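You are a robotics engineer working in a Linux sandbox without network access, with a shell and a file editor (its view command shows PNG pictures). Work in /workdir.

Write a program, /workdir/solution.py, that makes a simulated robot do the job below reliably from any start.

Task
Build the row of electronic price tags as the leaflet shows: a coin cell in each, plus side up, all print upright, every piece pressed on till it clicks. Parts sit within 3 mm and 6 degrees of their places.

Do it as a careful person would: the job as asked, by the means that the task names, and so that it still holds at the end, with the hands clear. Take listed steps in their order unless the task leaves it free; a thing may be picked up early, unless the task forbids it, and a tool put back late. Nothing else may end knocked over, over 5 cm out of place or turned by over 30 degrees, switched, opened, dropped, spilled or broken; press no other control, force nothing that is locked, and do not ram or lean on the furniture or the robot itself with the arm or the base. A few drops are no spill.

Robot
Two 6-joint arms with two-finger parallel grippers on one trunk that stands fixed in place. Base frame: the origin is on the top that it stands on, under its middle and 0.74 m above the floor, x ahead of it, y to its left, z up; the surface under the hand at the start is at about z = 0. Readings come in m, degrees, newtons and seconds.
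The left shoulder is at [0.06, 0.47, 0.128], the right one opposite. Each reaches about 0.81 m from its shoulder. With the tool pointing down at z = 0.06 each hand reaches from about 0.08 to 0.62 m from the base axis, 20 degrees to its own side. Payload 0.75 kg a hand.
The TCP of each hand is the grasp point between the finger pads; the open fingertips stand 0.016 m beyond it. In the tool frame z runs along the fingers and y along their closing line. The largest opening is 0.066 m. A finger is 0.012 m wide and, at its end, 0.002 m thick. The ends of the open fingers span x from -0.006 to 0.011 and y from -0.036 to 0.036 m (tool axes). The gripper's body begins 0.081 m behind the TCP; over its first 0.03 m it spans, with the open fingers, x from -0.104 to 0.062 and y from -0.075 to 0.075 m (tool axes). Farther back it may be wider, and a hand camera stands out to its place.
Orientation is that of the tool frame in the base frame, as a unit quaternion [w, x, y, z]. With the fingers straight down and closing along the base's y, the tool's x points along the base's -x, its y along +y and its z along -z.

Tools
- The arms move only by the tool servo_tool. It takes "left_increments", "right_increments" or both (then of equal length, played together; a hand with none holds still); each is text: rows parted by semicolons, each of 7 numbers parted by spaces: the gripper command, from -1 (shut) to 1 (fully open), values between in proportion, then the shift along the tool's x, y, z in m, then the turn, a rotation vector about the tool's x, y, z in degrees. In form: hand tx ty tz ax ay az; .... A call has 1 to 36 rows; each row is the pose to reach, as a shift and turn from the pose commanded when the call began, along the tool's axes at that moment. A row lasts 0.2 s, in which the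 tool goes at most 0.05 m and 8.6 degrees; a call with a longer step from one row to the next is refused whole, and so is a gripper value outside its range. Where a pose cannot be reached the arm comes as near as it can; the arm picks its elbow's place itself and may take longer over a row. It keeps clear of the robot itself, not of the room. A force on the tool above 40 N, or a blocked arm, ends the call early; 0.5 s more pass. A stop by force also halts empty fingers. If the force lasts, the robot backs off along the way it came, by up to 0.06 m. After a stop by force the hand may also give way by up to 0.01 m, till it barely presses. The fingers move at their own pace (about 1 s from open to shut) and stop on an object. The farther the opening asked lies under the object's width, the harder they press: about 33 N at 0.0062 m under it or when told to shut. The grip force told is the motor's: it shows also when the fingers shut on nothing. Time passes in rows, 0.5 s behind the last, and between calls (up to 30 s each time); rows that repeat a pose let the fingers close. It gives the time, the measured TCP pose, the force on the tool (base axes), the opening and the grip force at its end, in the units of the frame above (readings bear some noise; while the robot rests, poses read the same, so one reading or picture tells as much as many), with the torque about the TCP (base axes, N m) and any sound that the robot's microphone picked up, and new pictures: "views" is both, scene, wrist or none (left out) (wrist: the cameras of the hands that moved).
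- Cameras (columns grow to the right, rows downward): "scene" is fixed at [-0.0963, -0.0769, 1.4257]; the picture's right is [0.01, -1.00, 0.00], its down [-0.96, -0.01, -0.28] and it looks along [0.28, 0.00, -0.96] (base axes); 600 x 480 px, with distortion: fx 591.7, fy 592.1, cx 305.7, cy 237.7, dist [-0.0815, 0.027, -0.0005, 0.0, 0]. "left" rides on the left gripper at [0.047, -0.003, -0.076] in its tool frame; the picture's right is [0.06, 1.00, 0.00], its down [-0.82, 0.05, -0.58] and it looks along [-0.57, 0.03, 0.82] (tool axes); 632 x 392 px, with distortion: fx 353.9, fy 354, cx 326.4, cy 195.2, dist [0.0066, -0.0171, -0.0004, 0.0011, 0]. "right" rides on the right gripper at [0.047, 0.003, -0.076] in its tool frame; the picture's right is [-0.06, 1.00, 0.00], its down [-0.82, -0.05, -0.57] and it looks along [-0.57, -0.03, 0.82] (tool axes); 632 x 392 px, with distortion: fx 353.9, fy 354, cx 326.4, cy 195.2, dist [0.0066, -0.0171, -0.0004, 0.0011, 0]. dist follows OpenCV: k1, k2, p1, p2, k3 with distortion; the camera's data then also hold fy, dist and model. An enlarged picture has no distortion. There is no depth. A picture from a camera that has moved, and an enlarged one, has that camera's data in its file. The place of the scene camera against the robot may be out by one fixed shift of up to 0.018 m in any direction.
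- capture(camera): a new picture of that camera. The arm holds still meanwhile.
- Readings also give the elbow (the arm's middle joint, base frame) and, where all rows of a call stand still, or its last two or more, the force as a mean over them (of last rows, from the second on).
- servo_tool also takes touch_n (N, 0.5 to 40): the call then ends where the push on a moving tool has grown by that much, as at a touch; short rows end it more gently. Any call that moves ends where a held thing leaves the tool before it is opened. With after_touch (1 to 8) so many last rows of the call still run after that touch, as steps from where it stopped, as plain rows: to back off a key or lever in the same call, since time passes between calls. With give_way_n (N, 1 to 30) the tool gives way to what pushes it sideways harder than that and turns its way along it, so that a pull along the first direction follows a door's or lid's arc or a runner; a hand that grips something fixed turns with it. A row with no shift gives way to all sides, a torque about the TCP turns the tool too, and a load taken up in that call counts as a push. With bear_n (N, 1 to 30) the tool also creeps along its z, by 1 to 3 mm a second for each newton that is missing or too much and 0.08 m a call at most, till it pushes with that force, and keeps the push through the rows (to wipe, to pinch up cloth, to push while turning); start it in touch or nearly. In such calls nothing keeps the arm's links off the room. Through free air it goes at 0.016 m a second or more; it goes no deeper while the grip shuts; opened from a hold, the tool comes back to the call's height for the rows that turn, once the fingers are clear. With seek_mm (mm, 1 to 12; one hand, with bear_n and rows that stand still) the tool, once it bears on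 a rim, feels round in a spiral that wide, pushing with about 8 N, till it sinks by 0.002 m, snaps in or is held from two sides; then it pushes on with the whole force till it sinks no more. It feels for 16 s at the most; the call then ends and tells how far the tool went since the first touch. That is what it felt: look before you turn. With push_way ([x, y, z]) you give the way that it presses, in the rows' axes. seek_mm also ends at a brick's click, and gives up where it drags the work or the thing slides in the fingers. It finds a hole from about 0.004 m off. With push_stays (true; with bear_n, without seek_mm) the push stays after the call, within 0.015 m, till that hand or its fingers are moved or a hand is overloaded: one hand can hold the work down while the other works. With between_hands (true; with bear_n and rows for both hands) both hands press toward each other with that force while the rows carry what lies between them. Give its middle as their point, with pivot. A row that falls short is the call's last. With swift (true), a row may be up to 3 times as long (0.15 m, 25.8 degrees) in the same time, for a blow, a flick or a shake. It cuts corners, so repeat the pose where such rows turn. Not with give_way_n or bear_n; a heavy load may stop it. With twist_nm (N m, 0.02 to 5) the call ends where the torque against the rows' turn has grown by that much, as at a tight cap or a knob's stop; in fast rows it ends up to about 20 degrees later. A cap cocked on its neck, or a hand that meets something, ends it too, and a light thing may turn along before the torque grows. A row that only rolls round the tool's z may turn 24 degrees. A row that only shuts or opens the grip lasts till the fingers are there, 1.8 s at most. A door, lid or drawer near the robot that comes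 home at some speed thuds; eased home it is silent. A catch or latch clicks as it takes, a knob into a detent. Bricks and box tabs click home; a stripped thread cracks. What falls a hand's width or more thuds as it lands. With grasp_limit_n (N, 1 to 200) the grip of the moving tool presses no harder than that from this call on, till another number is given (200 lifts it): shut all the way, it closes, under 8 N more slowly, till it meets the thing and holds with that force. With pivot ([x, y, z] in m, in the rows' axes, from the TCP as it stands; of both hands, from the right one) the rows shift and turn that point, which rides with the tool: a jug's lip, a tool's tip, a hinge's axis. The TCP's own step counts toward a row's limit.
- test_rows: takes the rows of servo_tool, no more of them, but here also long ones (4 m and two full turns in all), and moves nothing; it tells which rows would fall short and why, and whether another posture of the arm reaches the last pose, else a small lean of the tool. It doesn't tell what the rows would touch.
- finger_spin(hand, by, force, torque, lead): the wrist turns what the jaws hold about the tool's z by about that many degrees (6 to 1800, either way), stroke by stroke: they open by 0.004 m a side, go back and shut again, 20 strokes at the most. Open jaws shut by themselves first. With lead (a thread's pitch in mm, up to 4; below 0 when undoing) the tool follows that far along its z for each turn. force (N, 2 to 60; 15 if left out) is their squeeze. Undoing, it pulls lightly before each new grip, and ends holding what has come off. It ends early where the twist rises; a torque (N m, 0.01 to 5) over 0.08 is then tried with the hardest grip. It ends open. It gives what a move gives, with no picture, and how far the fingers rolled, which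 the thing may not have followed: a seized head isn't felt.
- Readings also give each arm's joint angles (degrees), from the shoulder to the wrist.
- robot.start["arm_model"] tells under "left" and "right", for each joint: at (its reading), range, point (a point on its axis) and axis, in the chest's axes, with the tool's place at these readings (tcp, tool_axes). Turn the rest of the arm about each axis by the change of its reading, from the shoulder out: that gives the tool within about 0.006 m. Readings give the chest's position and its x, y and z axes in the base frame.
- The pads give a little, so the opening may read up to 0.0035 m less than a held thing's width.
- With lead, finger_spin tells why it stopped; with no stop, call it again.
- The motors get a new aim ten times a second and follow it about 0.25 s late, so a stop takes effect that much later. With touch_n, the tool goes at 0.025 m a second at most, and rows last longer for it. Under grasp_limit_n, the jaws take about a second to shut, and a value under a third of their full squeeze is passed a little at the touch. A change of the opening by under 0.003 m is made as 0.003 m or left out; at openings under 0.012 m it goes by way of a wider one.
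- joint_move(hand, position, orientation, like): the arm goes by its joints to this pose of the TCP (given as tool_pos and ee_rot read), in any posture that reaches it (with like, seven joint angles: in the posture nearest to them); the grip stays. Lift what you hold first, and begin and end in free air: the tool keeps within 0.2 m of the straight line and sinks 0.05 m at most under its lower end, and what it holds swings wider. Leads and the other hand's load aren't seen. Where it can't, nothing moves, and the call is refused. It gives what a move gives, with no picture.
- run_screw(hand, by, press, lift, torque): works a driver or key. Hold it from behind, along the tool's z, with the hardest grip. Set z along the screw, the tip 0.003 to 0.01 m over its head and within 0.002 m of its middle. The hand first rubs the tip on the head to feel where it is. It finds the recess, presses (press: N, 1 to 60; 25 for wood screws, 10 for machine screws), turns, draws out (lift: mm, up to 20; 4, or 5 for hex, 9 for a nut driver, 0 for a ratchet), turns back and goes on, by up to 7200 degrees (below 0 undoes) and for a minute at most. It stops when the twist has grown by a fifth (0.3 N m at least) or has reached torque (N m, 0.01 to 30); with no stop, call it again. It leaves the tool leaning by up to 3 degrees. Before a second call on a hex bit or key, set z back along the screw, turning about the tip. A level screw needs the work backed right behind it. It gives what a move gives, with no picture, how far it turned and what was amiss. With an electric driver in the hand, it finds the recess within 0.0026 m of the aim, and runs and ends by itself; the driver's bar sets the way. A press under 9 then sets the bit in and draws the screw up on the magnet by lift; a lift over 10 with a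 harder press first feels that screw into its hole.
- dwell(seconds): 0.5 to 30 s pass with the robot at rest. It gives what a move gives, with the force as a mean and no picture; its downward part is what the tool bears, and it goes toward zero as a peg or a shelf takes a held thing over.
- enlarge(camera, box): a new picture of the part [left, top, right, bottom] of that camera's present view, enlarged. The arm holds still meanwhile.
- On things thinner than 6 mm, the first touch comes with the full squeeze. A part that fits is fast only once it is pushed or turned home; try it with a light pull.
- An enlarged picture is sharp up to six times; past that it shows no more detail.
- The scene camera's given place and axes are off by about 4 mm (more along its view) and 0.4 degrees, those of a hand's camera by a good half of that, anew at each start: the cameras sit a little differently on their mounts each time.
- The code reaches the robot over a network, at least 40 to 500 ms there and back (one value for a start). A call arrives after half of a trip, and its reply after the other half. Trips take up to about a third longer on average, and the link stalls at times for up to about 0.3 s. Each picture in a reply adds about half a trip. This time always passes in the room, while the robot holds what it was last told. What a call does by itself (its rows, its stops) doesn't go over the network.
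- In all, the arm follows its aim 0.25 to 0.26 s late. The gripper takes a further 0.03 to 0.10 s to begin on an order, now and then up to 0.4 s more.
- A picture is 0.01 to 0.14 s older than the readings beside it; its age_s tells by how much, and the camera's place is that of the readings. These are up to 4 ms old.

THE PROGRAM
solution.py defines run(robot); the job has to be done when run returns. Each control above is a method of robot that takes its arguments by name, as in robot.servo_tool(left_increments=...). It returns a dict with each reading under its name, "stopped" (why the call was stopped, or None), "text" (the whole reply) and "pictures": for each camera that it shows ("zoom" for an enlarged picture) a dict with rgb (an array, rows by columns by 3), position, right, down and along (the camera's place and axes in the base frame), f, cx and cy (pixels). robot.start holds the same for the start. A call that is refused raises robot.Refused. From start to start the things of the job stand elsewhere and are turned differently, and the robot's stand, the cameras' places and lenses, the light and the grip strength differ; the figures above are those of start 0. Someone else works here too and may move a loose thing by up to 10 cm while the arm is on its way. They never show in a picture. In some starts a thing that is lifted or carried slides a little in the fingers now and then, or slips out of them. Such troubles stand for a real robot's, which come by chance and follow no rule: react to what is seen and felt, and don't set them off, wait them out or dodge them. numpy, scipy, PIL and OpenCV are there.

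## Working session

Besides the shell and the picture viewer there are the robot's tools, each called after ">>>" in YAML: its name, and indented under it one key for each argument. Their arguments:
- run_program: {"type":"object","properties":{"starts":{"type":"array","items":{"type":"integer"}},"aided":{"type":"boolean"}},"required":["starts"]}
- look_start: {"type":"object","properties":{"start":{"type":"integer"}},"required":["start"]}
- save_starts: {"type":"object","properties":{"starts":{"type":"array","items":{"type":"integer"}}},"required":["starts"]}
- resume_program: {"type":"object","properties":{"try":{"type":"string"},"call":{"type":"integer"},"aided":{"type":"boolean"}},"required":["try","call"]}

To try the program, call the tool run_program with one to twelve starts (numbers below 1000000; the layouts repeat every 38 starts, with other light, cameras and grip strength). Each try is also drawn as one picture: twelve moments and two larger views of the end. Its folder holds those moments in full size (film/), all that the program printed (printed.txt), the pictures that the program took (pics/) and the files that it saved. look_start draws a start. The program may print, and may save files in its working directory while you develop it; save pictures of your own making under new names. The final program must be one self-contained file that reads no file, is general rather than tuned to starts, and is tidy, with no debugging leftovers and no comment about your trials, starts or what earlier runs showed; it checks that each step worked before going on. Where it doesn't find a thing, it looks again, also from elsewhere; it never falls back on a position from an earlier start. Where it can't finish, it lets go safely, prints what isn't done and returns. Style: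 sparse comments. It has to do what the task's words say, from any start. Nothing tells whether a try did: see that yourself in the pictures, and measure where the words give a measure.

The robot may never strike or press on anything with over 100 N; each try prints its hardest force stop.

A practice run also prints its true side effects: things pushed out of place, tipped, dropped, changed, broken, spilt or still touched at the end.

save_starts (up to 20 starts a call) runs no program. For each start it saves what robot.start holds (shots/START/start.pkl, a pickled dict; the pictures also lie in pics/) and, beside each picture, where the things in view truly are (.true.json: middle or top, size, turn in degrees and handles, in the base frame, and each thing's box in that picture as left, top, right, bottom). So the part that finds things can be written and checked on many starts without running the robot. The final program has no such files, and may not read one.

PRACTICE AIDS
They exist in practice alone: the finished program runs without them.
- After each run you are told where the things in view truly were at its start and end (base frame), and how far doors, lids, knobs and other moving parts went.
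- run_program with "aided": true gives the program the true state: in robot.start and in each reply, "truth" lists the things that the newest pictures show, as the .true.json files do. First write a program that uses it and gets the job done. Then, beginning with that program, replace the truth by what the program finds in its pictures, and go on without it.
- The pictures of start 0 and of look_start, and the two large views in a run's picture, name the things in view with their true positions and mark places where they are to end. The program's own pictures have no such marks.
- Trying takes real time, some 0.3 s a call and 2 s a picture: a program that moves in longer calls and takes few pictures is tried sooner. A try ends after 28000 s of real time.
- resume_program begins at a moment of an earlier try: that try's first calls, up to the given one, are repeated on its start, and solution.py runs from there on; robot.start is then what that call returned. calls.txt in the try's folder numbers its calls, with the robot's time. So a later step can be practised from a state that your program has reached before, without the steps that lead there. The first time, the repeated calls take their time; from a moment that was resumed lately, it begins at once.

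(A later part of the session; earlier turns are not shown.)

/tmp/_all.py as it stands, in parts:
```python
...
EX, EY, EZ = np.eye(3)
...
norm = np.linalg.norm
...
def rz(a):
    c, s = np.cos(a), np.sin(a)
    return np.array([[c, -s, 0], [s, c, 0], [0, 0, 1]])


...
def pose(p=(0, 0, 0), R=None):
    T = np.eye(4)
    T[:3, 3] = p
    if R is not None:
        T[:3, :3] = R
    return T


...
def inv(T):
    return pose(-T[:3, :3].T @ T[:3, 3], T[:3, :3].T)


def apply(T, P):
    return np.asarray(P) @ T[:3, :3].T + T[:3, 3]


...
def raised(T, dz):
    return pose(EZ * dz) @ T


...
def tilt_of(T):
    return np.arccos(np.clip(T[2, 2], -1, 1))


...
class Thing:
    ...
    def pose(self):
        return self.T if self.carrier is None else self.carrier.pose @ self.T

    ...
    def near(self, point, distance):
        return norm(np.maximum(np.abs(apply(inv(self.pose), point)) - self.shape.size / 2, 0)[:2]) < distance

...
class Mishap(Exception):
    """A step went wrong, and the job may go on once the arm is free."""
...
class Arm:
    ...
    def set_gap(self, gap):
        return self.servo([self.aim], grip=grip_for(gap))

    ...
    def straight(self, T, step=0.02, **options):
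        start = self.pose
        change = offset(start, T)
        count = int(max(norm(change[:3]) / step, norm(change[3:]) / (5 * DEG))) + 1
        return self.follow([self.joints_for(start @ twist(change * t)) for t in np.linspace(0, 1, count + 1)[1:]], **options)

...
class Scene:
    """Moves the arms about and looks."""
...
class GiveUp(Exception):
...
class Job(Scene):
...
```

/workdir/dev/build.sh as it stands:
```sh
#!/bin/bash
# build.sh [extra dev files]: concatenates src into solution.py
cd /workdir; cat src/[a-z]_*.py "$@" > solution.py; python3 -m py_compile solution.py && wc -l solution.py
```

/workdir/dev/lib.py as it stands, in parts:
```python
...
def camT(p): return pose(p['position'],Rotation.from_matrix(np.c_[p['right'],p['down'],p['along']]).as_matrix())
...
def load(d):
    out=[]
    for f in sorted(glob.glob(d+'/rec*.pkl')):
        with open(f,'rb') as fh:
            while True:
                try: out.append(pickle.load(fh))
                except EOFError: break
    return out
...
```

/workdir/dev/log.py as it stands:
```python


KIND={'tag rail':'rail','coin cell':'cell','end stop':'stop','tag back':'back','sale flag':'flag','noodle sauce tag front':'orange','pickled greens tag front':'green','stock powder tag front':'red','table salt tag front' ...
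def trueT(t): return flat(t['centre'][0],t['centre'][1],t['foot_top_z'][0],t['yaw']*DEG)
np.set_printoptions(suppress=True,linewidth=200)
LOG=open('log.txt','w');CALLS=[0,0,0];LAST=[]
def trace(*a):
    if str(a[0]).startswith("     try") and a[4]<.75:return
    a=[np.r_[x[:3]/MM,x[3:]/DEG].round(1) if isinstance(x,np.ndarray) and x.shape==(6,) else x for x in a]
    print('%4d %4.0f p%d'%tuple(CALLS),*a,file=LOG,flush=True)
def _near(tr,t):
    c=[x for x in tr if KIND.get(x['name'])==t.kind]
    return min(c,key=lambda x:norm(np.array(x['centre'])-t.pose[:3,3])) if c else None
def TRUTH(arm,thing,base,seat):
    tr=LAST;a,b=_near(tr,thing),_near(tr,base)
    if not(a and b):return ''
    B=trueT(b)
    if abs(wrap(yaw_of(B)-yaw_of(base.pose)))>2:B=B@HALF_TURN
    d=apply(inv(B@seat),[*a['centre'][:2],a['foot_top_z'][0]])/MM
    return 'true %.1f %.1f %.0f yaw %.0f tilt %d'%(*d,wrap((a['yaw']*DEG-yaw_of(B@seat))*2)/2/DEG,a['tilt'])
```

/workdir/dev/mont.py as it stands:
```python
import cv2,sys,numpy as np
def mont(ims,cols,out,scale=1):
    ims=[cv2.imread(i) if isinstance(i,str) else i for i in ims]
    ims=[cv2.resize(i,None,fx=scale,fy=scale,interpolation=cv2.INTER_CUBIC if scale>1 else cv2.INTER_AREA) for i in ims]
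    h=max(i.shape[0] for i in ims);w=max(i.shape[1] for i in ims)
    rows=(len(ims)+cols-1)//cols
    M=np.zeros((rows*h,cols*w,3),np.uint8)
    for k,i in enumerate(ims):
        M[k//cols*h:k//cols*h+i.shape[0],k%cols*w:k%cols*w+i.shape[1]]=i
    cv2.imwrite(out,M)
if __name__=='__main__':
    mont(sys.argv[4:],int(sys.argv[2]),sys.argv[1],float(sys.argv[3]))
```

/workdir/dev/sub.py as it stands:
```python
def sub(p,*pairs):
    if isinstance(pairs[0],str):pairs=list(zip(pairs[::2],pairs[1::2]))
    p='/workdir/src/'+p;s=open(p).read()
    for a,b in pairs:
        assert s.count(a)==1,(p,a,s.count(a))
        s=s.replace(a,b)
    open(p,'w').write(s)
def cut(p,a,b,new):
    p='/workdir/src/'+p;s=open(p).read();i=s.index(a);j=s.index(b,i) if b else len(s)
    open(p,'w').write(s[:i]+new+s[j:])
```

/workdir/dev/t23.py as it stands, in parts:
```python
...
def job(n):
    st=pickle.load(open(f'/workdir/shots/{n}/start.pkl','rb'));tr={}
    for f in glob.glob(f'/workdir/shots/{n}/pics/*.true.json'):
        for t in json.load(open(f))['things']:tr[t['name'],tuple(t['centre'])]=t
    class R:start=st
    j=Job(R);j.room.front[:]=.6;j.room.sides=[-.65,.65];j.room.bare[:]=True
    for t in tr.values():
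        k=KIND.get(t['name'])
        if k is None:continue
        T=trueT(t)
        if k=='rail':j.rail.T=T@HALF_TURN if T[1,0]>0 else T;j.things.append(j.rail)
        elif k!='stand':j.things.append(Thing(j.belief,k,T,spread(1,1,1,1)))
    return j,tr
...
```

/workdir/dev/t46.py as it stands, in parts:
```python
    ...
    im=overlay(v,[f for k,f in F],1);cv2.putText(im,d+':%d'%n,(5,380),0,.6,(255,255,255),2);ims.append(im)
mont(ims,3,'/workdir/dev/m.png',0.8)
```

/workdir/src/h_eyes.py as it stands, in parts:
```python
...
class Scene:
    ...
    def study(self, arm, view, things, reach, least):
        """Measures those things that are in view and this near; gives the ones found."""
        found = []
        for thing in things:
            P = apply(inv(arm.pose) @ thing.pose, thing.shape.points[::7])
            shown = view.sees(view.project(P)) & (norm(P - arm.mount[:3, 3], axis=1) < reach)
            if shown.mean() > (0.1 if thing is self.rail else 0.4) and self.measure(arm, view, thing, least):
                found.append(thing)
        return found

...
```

```bash
cd /workdir/dev; cat > fault3.py <<'E'


# dev only: lets a cell fall on its post's edge, to try the recovery
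_FR=np.random.default_rng()
_pick=Job.pick;_DROPS=[0]
def _pk2(s,arm,thing,G):
    on_post=thing.kind=='cell' and thing.pose[2,3]>.010 and tilt_of(thing.pose)<.15 and s.stand.near(thing.pose[:3,3],.01)
    _pick(s,arm,thing,G)
    if on_post and _DROPS[0]<4 and _FR.random()<.85:
        _DROPS[0]+=1
        shift=rz(_FR.uniform(0,6.3))[:,0]*_FR.uniform(.0085,.012)-EZ*_FR.uniform(.018,.028)
        arm.straight(pose(shift)@arm.pose,step=.005)
        trace('DROP',thing.kind)
        arm.held=None;arm.set_gap(.034);arm.straight(raised(arm.pose,.025));arm.held=thing
        arm.astray=True;arm.gap=0.0;arm.grip=-1.0
        raise Mishap('the part slipped')
Job.pick=_pk2
_lose=Scene.search
def _ls(s,arm,kinds,point):
    _lose(s,arm,kinds,point)
    trace('AFTER',*['%s %s t%d'%(KIND[t['name']],np.round(t['centre'],3),t['tilt']) for t in LAST if KIND.get(t['name']) in kinds and norm(np.array(t['centre'])-point)<.045])
Scene.search=_ls
_enter=Job.enter
def _en(s,place):
    _enter(s,place)
    if place[0]=='cell' and not s.todo[0]:raise GiveUp('cells done')
Job.enter=_en
E
cd ..; dev/build.sh dev/log.py dev/rec.py dev/fault3.py
```

```text
1968 solution.py
```

>>> run_program:
  starts: [39,43,45,48,62,65]
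  aided: true

```text
start 39: the program ran to its end; ended at 822 s after 448 calls; force stops 0; side effects: none; picture: runs/031_start39/film.png
truly, at the start (base frame, m): tag rail middle [0.361, -0.014, 0.007], turned -92.0 degrees; coin cell middle [0.232, 0.058, 0.016], turned -85.0 degrees; coin cell middle [0.237, 0.008, 0.016], turned -85.0 degrees; coin cell middle [0.241, -0.042, 0.016], turned -85.0 degrees; coin cell middle [0.246, -0.092, 0.016], turned -85.0 degrees; end stop middle [0.345, 0.3, 0.008], turned 69.0 degrees; tag back middle [0.134, -0.056, 0.006], turned -77.0 degrees; noodle sauce tag front middle [0.388, -0.493, 0.005], turned -86.0 degrees; tag back middle [0.07, 0.104, 0.006], turned 32.0 degrees; pickled greens tag front middle [0.42, -0.319, 0.005], turned -168.0 degrees; sale flag middle [0.159, -0.141, 0.008], turned -135.0 degrees; tag back middle [0.229, 0.388, 0.006], turned -35.0 degrees; stock powder tag front middle [0.151, -0.233, 0.005], turned -133.0 degrees; tag back middle [0.435, 0.093, 0.007], turned 69.0 degrees; table salt tag front middle [0.269, -0.224, 0.005], turned -4.0 degrees; end stop middle [0.274, -0.384, 0.008], turned -57.0 degrees
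truly, at the end (base frame, m): tag rail middle [0.359, -0.011, 0.007], turned -92.0 degrees; coin cell middle [0.355, -0.134, 0.013], turned -94.0 degrees; coin cell middle [0.366, 0.136, 0.013], turned -92.0 degrees; coin cell middle [0.363, 0.058, 0.013], turned -93.0 degrees; coin cell middle [0.358, -0.056, 0.013], turned -92.0 degrees; end stop middle [0.345, 0.3, 0.008], turned 69.0 degrees; tag back middle [0.357, -0.068, 0.013], turned -92.0 degrees; noodle sauce tag front middle [0.388, -0.493, 0.005], turned -86.0 degrees; tag back middle [0.365, 0.124, 0.013], turned -93.0 degrees; pickled greens tag front middle [0.42, -0.319, 0.005], turned -168.0 degrees; sale flag middle [0.159, -0.141, 0.008], turned -135.0 degrees; tag back middle [0.362, 0.046, 0.013], turned -93.0 degrees; stock powder tag front middle [0.151, -0.233, 0.005], turned -133.0 degrees; tag back middle [0.354, -0.146, 0.013], turned -93.0 degrees; table salt tag front middle [0.268, -0.224, 0.005], turned -4.0 degrees; end stop middle [0.274, -0.384, 0.008], turned -57.0 degrees
Stopped: cells done. Not fitted: orange, green, red, black, flag, stop, stop

start 43: the program ran to its end; ended at 764 s after 350 calls; force stops 0; side effects: none; picture: runs/031_start43/film.png
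truly, at the start (base frame, m): tag rail middle [0.286, 0.001, 0.007], turned -89.0 degrees; coin cell middle [0.175, 0.061, 0.016], turned -85.0 degrees; coin cell middle [0.179, 0.011, 0.016], turned -85.0 degrees; coin cell middle [0.183, -0.039, 0.016], turned -85.0 degrees; coin cell middle [0.188, -0.088, 0.016], turned -85.0 degrees; end stop middle [0.191, 0.464, 0.008], turned 89.0 degrees; tag back middle [0.18, 0.246, 0.006], turned 6.0 degrees; noodle sauce tag front middle [0.361, -0.036, 0.006], turned -14.0 degrees; tag back middle [-0.014, 0.154, 0.006], turned -143.0 degrees; pickled greens tag front middle [0.031, -0.21, 0.005], turned -104.0 degrees; sale flag middle [0.141, -0.304, 0.008], turned 38.0 degrees; stock powder tag front middle [0.225, -0.466, 0.005], turned 31.0 degrees; tag back middle [0.373, 0.409, 0.006], turned -167.0 degrees; table salt tag front middle [0.376, -0.195, 0.005], turned 64.0 degrees; end stop middle [0.325, -0.336, 0.008], turned 53.0 degrees; price tag leaflet middle [0.537, 0.243, 0.133], turned -90.0 degrees
truly, at the end (base frame, m): tag rail middle [0.285, 0.004, 0.007], turned -89.0 degrees; coin cell middle [0.282, 0.152, 0.013], turned -89.0 degrees; coin cell middle [0.288, -0.119, 0.013], turned -90.0 degrees; coin cell middle [0.284, 0.073, 0.013], turned -88.0 degrees; coin cell middle [0.286, -0.04, 0.013], turned -87.0 degrees; end stop middle [0.191, 0.464, 0.008], turned 89.0 degrees; tag back middle [0.286, -0.053, 0.013], turned -89.0 degrees; noodle sauce tag front middle [0.361, -0.035, 0.006], turned -14.0 degrees; tag back middle [0.284, 0.061, 0.013], turned -89.0 degrees; pickled greens tag front middle [0.031, -0.21, 0.005], turned -104.0 degrees; sale flag middle [0.141, -0.304, 0.008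], turned 38.0 degrees; tag back middle [0.288, -0.131, 0.013], turned -89.0 degrees; stock powder tag front middle [0.225, -0.466, 0.005], turned 31.0 degrees; tag back middle [0.282, 0.139, 0.013], turned -89.0 degrees; table salt tag front middle [0.376, -0.195, 0.005], turned 64.0 degrees; end stop middle [0.325, -0.336, 0.008], turned 53.0 degrees
Stopped: cells done. Not fitted: orange, green, red, black, flag, stop, stop

start 45: the program ran to its end; ended at 745 s after 410 calls; force stops 0; side effects: none; picture: runs/031_start45/film.png
truly, at the start (base frame, m): tag rail middle [0.41, 0.043, 0.006], turned 86.0 degrees; coin cell middle [0.22, 0.075, 0.016], turned -90.0 degrees; coin cell middle [0.22, 0.025, 0.016], turned -90.0 degrees; coin cell middle [0.22, -0.025, 0.016], turned -90.0 degrees; coin cell middle [0.22, -0.075, 0.016], turned -90.0 degrees; end stop middle [0.274, -0.063, 0.008], turned -172.0 degrees; tag back middle [0.305, 0.326, 0.006], turned 132.0 degrees; noodle sauce tag front middle [0.117, -0.066, 0.005], turned -128.0 degrees; tag back middle [0.212, 0.212, 0.006], turned 37.0 degrees; pickled greens tag front middle [0.396, -0.443, 0.005], turned 150.0 degrees; sale flag middle [0.437, -0.512, 0.008], turned 100.0 degrees; tag back middle [0.247, 0.135, 0.006], turned -2.0 degrees; stock powder tag front middle [0.311, -0.295, 0.005], turned -36.0 degrees; tag back middle [0.188, 0.382, 0.006], turned 87.0 degrees; table salt tag front middle [0.132, -0.311, 0.005], turned 161.0 degrees; end stop middle [0.405, -0.315, 0.008], turned 171.0 degrees
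truly, at the end (base frame, m): tag rail middle [0.411, 0.046, 0.006], turned 86.0 degrees; coin cell middle [0.417, 0.115, 0.012], turned -99.0 degrees; coin cell middle [0.422, 0.193, 0.011], turned -104.0 degrees; coin cell middle [0.403, -0.077, 0.013], turned -95.0 degrees; coin cell middle [0.409, 0.002, 0.012], turned -92.0 degrees; end stop middle [0.275, -0.063, 0.008], turned -172.0 degrees; tag back middle [0.422, 0.181, 0.011], turned -94.0 degrees; noodle sauce tag front middle [0.117, -0.066, 0.005], turned -128.0 degrees; tag back middle [0.408, -0.01, 0.012], turned -95.0 degrees; pickled greens tag front middle [0.396, -0.443, 0.005], turned 150.0 degrees; sale flag middle [0.437, -0.512, 0.008], turned 100.0 degrees; tag back middle [0.416, 0.103, 0.012], turned -95.0 degrees; stock powder tag front middle [0.311, -0.295, 0.005], turned -36.0 degrees; tag back middle [0.402, -0.088, 0.013], turned -94.0 degrees; table salt tag front middle [0.132, -0.311, 0.005], turned 161.0 degrees; end stop middle [0.405, -0.315, 0.008], turned 171.0 degrees
Stopped: cells done. Not fitted: orange, green, red, black, flag, stop, stop

start 48: the program ran to its end; ended at 755 s after 439 calls; force stops 0; side effects: none; picture: runs/031_start48/film.png
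truly, at the start (base frame, m): tag rail middle [0.308, 0.071, 0.007], turned -91.0 degrees; coin cell middle [0.2, 0.05, 0.016], turned -114.0 degrees; coin cell middle [0.18, 0.004, 0.016], turned -114.0 degrees; coin cell middle [0.159, -0.041, 0.016], turned -114.0 degrees; coin cell middle [0.139, -0.087, 0.016], turned -114.0 degrees; end stop middle [0.373, 0.125, 0.01], turned -79.0 degrees; tag back middle [0.192, 0.448, 0.006], turned -113.0 degrees; noodle sauce tag front middle [0.174, -0.281, 0.005], turned -130.0 degrees; tag back middle [0.107, 0.167, 0.006], turned 88.0 degrees; pickled greens tag front middle [0.321, -0.407, 0.005], turned -141.0 degrees; sale flag middle [0.22, -0.49, 0.008], turned 64.0 degrees; tag back middle [0.218, 0.361, 0.006], turned -177.0 degrees; stock powder tag front middle [0.298, -0.285, 0.005], turned 118.0 degrees; tag back middle [0.222, 0.254, 0.007], turned -32.0 degrees; table salt tag front middle [0.162, -0.162, 0.005], turned 4.0 degrees; end stop middle [0.087, -0.321, 0.008], turned -43.0 degrees
truly, at the end (base frame, m): tag rail middle [0.305, 0.075, 0.007], turned -91.0 degrees; coin cell middle [0.306, 0.144, 0.013], turned -90.0 degrees; coin cell middle [0.304, -0.049, 0.013], turned -89.0 degrees; coin cell middle [0.307, 0.222, 0.013], turned -85.0 degrees; coin cell middle [0.305, 0.03, 0.013], turned -92.0 degrees; end stop middle [0.373, 0.126, 0.01], turned -80.0 degrees; tag back middle [0.304, -0.06, 0.013], turned -91.0 degrees; noodle sauce tag front middle [0.174, -0.281, 0.005], turned -130.0 degrees; tag back middle [0.305, 0.018, 0.013], turned -91.0 degrees; pickled greens tag front middle [0.321, -0.407, 0.005], turned -141.0 degrees; sale flag middle [0.22, -0.49, 0.008], turned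 64.0 degrees; tag back middle [0.306, 0.132, 0.013], turned -91.0 degrees; stock powder tag front middle [0.298, -0.285, 0.005], turned 118.0 degrees; tag back middle [0.307, 0.21, 0.013], turned -91.0 degrees; table salt tag front middle [0.162, -0.162, 0.005], turned 4.0 degrees; end stop middle [0.087, -0.321, 0.008], turned -43.0 degrees
Stopped: cells done. Not fitted: orange, green, red, black, flag, stop, stop

start 62: the program ran to its end; ended at 710 s after 424 calls; force stops 0; side effects: none; picture: runs/031_start62/film.png
truly, at the start (base frame, m): tag rail middle [0.37, 0.056, 0.007], turned -82.0 degrees; coin cell middle [0.22, 0.066, 0.016], turned -92.0 degrees; coin cell middle [0.219, 0.016, 0.016], turned -92.0 degrees; coin cell middle [0.217, -0.033, 0.016], turned -92.0 degrees; coin cell middle [0.216, -0.083, 0.016], turned -92.0 degrees; end stop middle [0.279, 0.266, 0.01], turned 86.0 degrees; tag back middle [0.173, 0.193, 0.006], turned 164.0 degrees; noodle sauce tag front middle [0.317, -0.124, 0.006], turned -141.0 degrees; tag back middle [0.111, 0.279, 0.006], turned -67.0 degrees; pickled greens tag front middle [0.17, -0.254, 0.005], turned -148.0 degrees; sale flag middle [0.231, -0.367, 0.008], turned -49.0 degrees; tag back middle [0.359, 0.302, 0.007], turned 36.0 degrees; stock powder tag front middle [0.27, -0.496, 0.005], turned 0.0 degrees; tag back middle [0.234, 0.324, 0.006], turned -175.0 degrees; table salt tag front middle [0.306, -0.307, 0.005], turned 87.0 degrees; end stop middle [0.101, 0.003, 0.008], turned 0.0 degrees
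truly, at the end (base frame, m): tag rail middle [0.369, 0.056, 0.007], turned -82.0 degrees; coin cell middle [0.347, 0.201, 0.013], turned -80.0 degrees; coin cell middle [0.387, -0.066, 0.013], turned -80.0 degrees; coin cell middle [0.375, 0.012, 0.013], turned -79.0 degrees; coin cell middle [0.359, 0.125, 0.013], turned -82.0 degrees; end stop middle [0.278, 0.266, 0.01], turned 86.0 degrees; tag back middle [0.36, 0.113, 0.013], turned -82.0 degrees; noodle sauce tag front middle [0.317, -0.124, 0.006], turned -141.0 degrees; tag back middle [0.389, -0.077, 0.013], turned -82.0 degrees; pickled greens tag front middle [0.17, -0.254, 0.005], turned -148.0 degrees; sale flag middle [0.231, -0.367, 0.008], turned -49.0 degrees; tag back middle [0.349, 0.19, 0.013], turned -82.0 degrees; stock powder tag front middle [0.27, -0.496, 0.005], turned 0.0 degrees; tag back middle [0.377, 0.0, 0.013], turned -82.0 degrees; table salt tag front middle [0.306, -0.307, 0.005], turned 87.0 degrees; end stop middle [0.101, 0.003, 0.008], turned 0.0 degrees
Stopped: cells done. Not fitted: orange, green, red, black, flag, stop, stop

start 65: the program ran to its end; ended at 758 s after 409 calls; force stops 0; side effects: none; picture: runs/031_start65/film.png
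truly, at the start (base frame, m): tag rail middle [0.415, -0.026, 0.007], turned -102.0 degrees; coin cell middle [0.27, 0.025, 0.016], turned -90.0 degrees; coin cell middle [0.27, -0.025, 0.016], turned -90.0 degrees; coin cell middle [0.27, -0.075, 0.016], turned -90.0 degrees; coin cell middle [0.27, -0.125, 0.016], turned -90.0 degrees; end stop middle [0.464, 0.251, 0.008], turned 86.0 degrees; tag back middle [0.246, 0.142, 0.006], turned 37.0 degrees; noodle sauce tag front middle [0.333, -0.357, 0.005], turned -4.0 degrees; tag back middle [0.189, 0.035, 0.006], turned 26.0 degrees; pickled greens tag front middle [0.238, -0.395, 0.005], turned 32.0 degrees; sale flag middle [0.407, -0.443, 0.008], turned -59.0 degrees; stock powder tag front middle [0.215, -0.208, 0.005], turned 119.0 degrees; tag back middle [0.29, 0.255, 0.006], turned 173.0 degrees; table salt tag front middle [0.473, -0.367, 0.005], turned -142.0 degrees; end stop middle [0.328, -0.167, 0.01], turned -107.0 degrees; cell stand middle [0.27, -0.05, 0.007], turned -90.0 degrees
truly, at the end (base frame, m): tag rail middle [0.414, -0.022, 0.007], turned -102.0 degrees; coin cell middle [0.389, -0.143, 0.013], turned -102.0 degrees; coin cell middle [0.428, 0.045, 0.013], turned -101.0 degrees; coin cell middle [0.444, 0.122, 0.013], turned -102.0 degrees; coin cell middle [0.405, -0.066, 0.013], turned -103.0 degrees; end stop middle [0.464, 0.251, 0.008], turned 86.0 degrees; tag back middle [0.441, 0.11, 0.013], turned -102.0 degrees; noodle sauce tag front middle [0.333, -0.357, 0.005], turned -4.0 degrees; tag back middle [0.402, -0.078, 0.013], turned -102.0 degrees; pickled greens tag front middle [0.238, -0.395, 0.005], turned 32.0 degrees; sale flag middle [0.407, -0.443, 0.008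], turned -59.0 degrees; tag back middle [0.387, -0.154, 0.013], turned -102.0 degrees; stock powder tag front middle [0.215, -0.208, 0.005], turned 119.0 degrees; tag back middle [0.426, 0.034, 0.013], turned -102.0 degrees; table salt tag front middle [0.473, -0.367, 0.005], turned -142.0 degrees; end stop middle [0.327, -0.166, 0.01], turned -107.0 degrees
Stopped: cells done. Not fitted: orange, green, red, black, flag, stop, stop
```

>>> look_start:
  start: 45

```text
time_s: 0.0
left_tool_pos: [0.3462, 0.0615, 0.2074]
left_ee_rot: [-0.007, 0.005, 1.0, 0.01]
left_force: [-0.1, -0.4, -0.1]
left_wrist_torque: [-0.02, -0.01, -0.02]
left_finger_gap: 0.066
left_grasp_force: 0.1
left_joint angles: [55.0, 31.8, 0.0, 47.6, 0.1, 102.0, 54.4]
left_elbow: [0.1801, 0.2989, 0.352]
right_tool_pos: [0.3127, -0.2787, 0.3141]
right_ee_rot: [-0.007, -0.001, 1.0, -0.005]
right_force: [0.9, 0.4, -0.4]
right_wrist_torque: [0.01, 0.01, -0.02]
right_finger_gap: 0.066
right_grasp_force: 0.1
right_joint angles: [37.2, -5.2, 0.0, 79.5, 0.0, 106.8, 37.0]
right_elbow: [0.0852, -0.4511, 0.4321]
chest position: [-0.0, -0.0002, 0.1281]
chest axes: [[1.0, -0.0004, 0.0], [0.0004, 1.0, 0.0], [0.0, 0.0, 1.0]]
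pictures: runs/032_start45/pics/000_scene.png, runs/032_start45/pics/000_right.png, runs/032_start45/pics/000_left.png
```

```bash
cd /workdir/dev; for d in ../runs/031_*; do echo $d; grep -E "DROP|AFTER|MISHAP|RELAY|DRAG|UNCOVER|SEATED cell" $d/log.txt | awk '$1>150' | grep -v "the part slipped" | cut -c1-120 | awk '{$2="";$3="";print}' | tr '\n' ';' | cut -c1-900; echo; done; python3 - <<'E'
import json,glob
for n in range(38):
    for f in glob.glob(f'/workdir/shots/{n}/pics/*.true.json'):
        r=[t['yaw'] for t in json.load(open(f))['things'] if t['name']=='tag rail']
        if r:print(n,r[0],end=' | ');break
E
```

```text
../runs/031_start39
210   DROP cell;216   AFTER cell [0.228 0.046 0.013] t33 cell [0.237 0.008 0.016] t0;230   DROP cell;242   AFTER cell [0.227 0.046 0.013] t33 cell [0.226 0.004 0.014] t38;256   DROP cell;262   AFTER cell [ 0.25 -0.048 0.014] t37;279   DROP cell;285   AFTER cell [ 0.25 -0.048 0.014] t38 cell [ 0.244 -0.078 0.012] t27;292   AFTER cell [0.227 0.046 0.013] t33 cell [0.226 0.004 0.014] t38;292   MISHAP a part wasn't where it had been seen;299   AFTER cell [ 0.25 -0.048 0.014] t38 cell [ 0.245 -0.078 0.013] t28;299   MISHAP a part wasn't where it had been seen;337   SEATED cell;360   SEATED cell;390   SEATED cell;390   RELAY -1.0 right [0.12 0.04 0. ];446   SEATED cell;

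../runs/031_start43
161   DROP cell;171   AFTER cell [0.165 0.055 0.014] t38;185   DROP cell;191   AFTER cell [0.19 0.004 0.013] t29 cell [ 0.183 -0.038 0.016] t0;205   DROP cell;214   AFTER cell [0.19 0.004 0.013] t29 cell [ 0.194 -0.033 0.014] t35;239   SEATED cell;258   DROP cell;264   AFTER cell [ 0.192 -0.099 0.013] t34;298   SEATED cell;324   SEATED cell;348   SEATED cell;

../runs/031_start45
196   DROP cell;202   AFTER cell [0.219 0.012 0.013] t33 cell [ 0.22 -0.025 0.016] t0;216   DROP cell;222   AFTER cell [ 0.245 -0.081 0.006] t18;236   DROP cell;242   AFTER cell [0.219 0.012 0.013] t33 cell [ 0.245 -0.025 0.006] t18;268   SEATED cell;284   DROP cell;290   AFTER cell [0.221 0.089 0.013] t29;318   SEATED cell;322   AFTER cell [0.219 0.013 0.013] t33;322   MISHAP a part wasn't where it had been seen;351   SEATED cell;351   RELAY -0.89 right [0.14 0.02 0. ];408   SEATED cell;

../runs/031_start48
212   SEATED cell;227   DROP cell;233   AFTER cell [ 0.177 -0.007 0.013] t32 cell [ 0.159 -0.04 0.016] t0;250   DROP cell;256   AFTER cell [ 0.177 -0.007 0.013] t33 cell [ 0.166 -0.031 0.013] t34;276   DROP cell;282   AFTER cell [ 0.146 -0.096 0.013] t34;308   SEATED cell;335   MISHAP the hand didn't get to its grasp;335   RELAY -0.09 right [ 0.06 -0.12 0. ];383   SEATED cell;383   RELAY -0.06 left [0.12 0.06 0. ];388   AFTER cell [ 0.16 -0.037 0.014] t39;388   MISHAP a part wasn't where it had been seen;388   RELAY -1.36 left [0.12 0.06 0. ];437   SEATED cell;

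../runs/031_start62
191   DROP cell;197   AFTER cell [0.22 0.079 0.013] t32;226   SEATED cell;241   DROP cell;250   AFTER cell [ 0.209 -0.026 0.014] t35;264   DROP cell;273   AFTER cell [ 0.208 -0.077 0.014] t37;300   SEATED cell;333   SEATED cell;422   SEATED cell;

../runs/031_start65
212   SEATED cell;227   DROP cell;233   AFTER cell [ 0.264 -0.037 0.013] t32 cell [ 0.27 -0.076 0.016] t0;247   DROP cell;253   AFTER cell [ 0.258 -0.132 0.013] t31;267   DROP cell;276   AFTER cell [ 0.264 -0.037 0.013] t32 cell [ 0.259 -0.079 0.014] t37;298   SEATED cell;337   SEATED cell;337   RELAY -0.19 right [ 0.12 -0.02 0. ];407   SEATED cell;

0 -92.0 | 1 -92.0 | 2 -91.0 | 3 -92.0 | 4 89.0 | 5 -89.0 | 6 -88.0 | 7 86.0 | 8 -86.0 | 9 -88.0 | 10 -91.0 | 11 -107.0 | 12 -91.0 | 13 -87.0 | 14 -92.0 | 15 -84.0 | 16 -88.0 | 17 -90.0 | 18 -90.0 | 19 79.0 | 20 88.0 | 21 -90.0 | 22 88.0 | 23 -90.0 | 24 -82.0 | 25 -96.0 | 26 -92.0 | 27 -102.0 | 28 -90.0 | 29 -90.0 | 30 -90.0 | 31 92.0 | 32 -91.0 | 33 -91.0 | 34 -91.0 | 35 -90.0 | 36 -90.0 | 37 -90.0 | 
```

View /workdir/runs/032_start45/pics/000_scene.png

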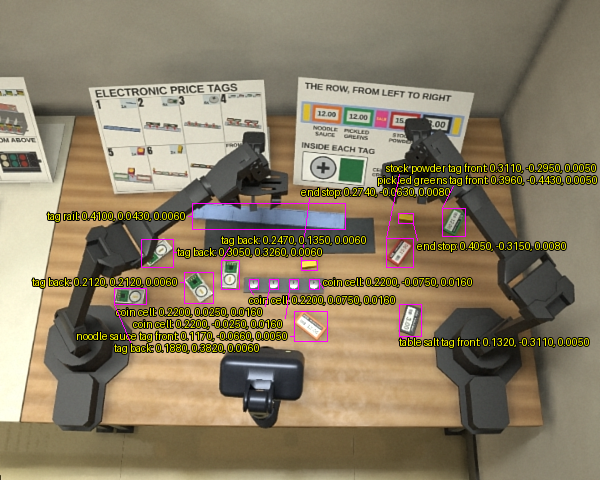

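```bash
cd /workdir/runs/032_start45; ls -la pics; python3 -c "
import json
j=json.load(open('pics/000_scene.json'));print(str(j)[:1500])"; cat ../../shots/7/pics/*scene*.true.json | head -c 1500
```

```text
total 1076
drwxr-xr-x 2 agent agent   4096 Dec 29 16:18 .
drwxr-xr-x 3 agent agent   4096 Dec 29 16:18 ..
-rw-r--r-- 1 agent agent    271 Jan  1  1970 000_left.json
-rw-r--r-- 1 agent agent 330444 Jan  1  1970 000_left.png
-rw-r--r-- 1 agent agent    278 Jan  1  1970 000_right.json
-rw-r--r-- 1 agent agent 327599 Jan  1  1970 000_right.png
-rw-r--r-- 1 agent agent    272 Jan  1  1970 000_scene.json
-rw-r--r-- 1 agent agent 418806 Jan  1  1970 000_scene.png
{'position': [-0.2562, -0.0445, 1.4014], 'right': [-0.0011, -1.0, 0.0], 'down': [-0.9209, 0.001, -0.3898], 'along': [0.3898, -0.0004, -0.9209], 'f': 591.7, 'cx': 305.7, 'cy': 237.7, 'fy': 592.1, 'dist': [-0.0815, 0.027, -0.0005, 0.0, 0], 'model': 'radial', 'age_s': 0.133}
{"time_s": 0.0, "things": [{"name": "tag rail", "centre": [0.41, 0.043, 0.006], "size": [0.398, 0.045, 0.007], "yaw": 86.0, "tilt": 4, "foot_top_z": [0.0, 0.012], "box": [194, 269, 343, 298]}, {"name": "coin cell", "centre": [0.22, 0.075, 0.016], "size": [0.024, 0.024, 0.005], "yaw": -90.0, "tilt": 0, "foot_top_z": [0.013, 0.018], "box": [309, 299, 321, 305]}, {"name": "coin cell", "centre": [0.22, 0.025, 0.016], "size": [0.024, 0.024, 0.005], "yaw": -90.0, "tilt": 0, "foot_top_z": [0.013, 0.018], "box": [327, 295, 338, 300]}, {"name": "coin cell", "centre": [0.22, -0.025, 0.016], "size": [0.024, 0.024, 0.005], "yaw": -90.0, "tilt": 0, "foot_top_z": [0.013, 0.018], "box": [343, 291, 354, 296]}, {"name": "coin cell", "centre": [0.22, -0.075, 0.016], "size": [0.024, 0.024, 0.005], "yaw": -90.0, "tilt": 0, "foot_top_z": [0.013, 0.018], "box": [359,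 286, 369, 291]}, {"name": "end stop", "centre": [0.274, -0.063, 0.008], "size": [0.016, 0.038, 0.016], "yaw": -172.0, "tilt": 0, "foot_top_z": [0.0, 0.016], "box": [336, 283, 351, 293]}, {"name": "tag back", "centre": [0.305, 0.326, 0.006], "size": [0.072, 0.038, 0.011], "yaw": 132.0, "tilt": 0, "foot_top_z": [0.0, 0.011]}, {"name": "noodle sauce tag front", "centre": [0.117, -0.066, 0.005], "size": [0.072, 0.038, 0.009], "yaw": -128.0, "tilt": 0, "foot_top_z": [0.0, 0.009], "box": [377, 301, 395, 310]}, {"name": "tag back", "centre": [0.212, 0.212, 0.006], "size": [0.072, 0.038, 0.011], "yaw": 37.0, "tilt": 0, "foot_top_z": [0.0, 0.0
```

```bash
cd /workdir/dev; python3 - <<'E'
from lib import *
ims=[]
for n in range(38):
    st=pickle.load(open(f'/workdir/shots/{n}/start.pkl','rb'));p=st['pictures']['scene'];im=p['rgb']
    T=inv(camT(p));x=max(t for t in [0.64]);Q=apply(T,np.array([0.63,-0.26,0.15]));u,v=(Q[:2]/Q[2]*p['f']+(p['cx'],p['cy'])).astype(int)
    big=cv2.copyMakeBorder(im,200,200,200,200,cv2.BORDER_CONSTANT)
    c=cv2.resize(big[v+200-55:v+200+50,u+200-115:u+200+115,::-1],None,fx=1.3,fy=1.3,interpolation=cv2.INTER_CUBIC);cv2.putText(c,str(n),(2,16),0,.6,(0,0,255),2);ims.append(c)
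mont(ims,5,'/workdir/dev/m.png',1.0)
E
```

```text
(no output)
```

View /workdir/dev/m.png

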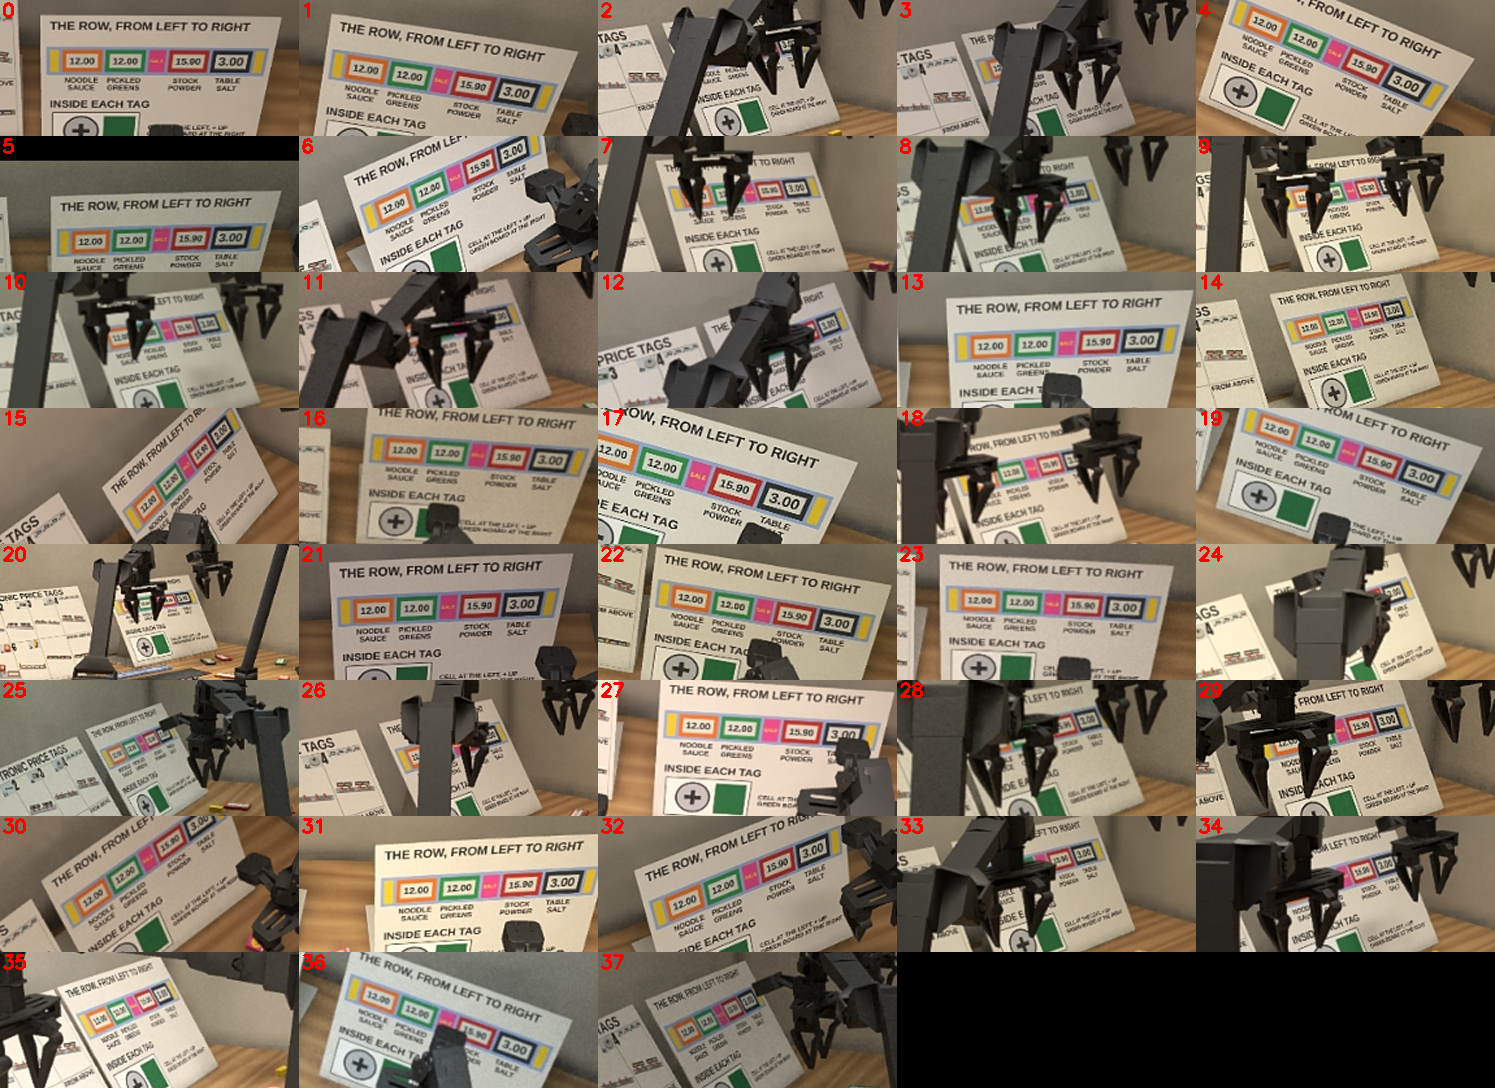

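```bash
cd /workdir/dev; cat > _e.py <<'E'
from sub import *
sub('h_eyes.py','(0.1 if thing is self.rail else 0.4)','(0.05 if thing is self.rail else 0.4)')
E
python3 _e.py; cd ..; cp -r src /tmp/src_v26; dev/build.sh dev/log.py dev/rec.py
```

```text
1941 solution.py
```

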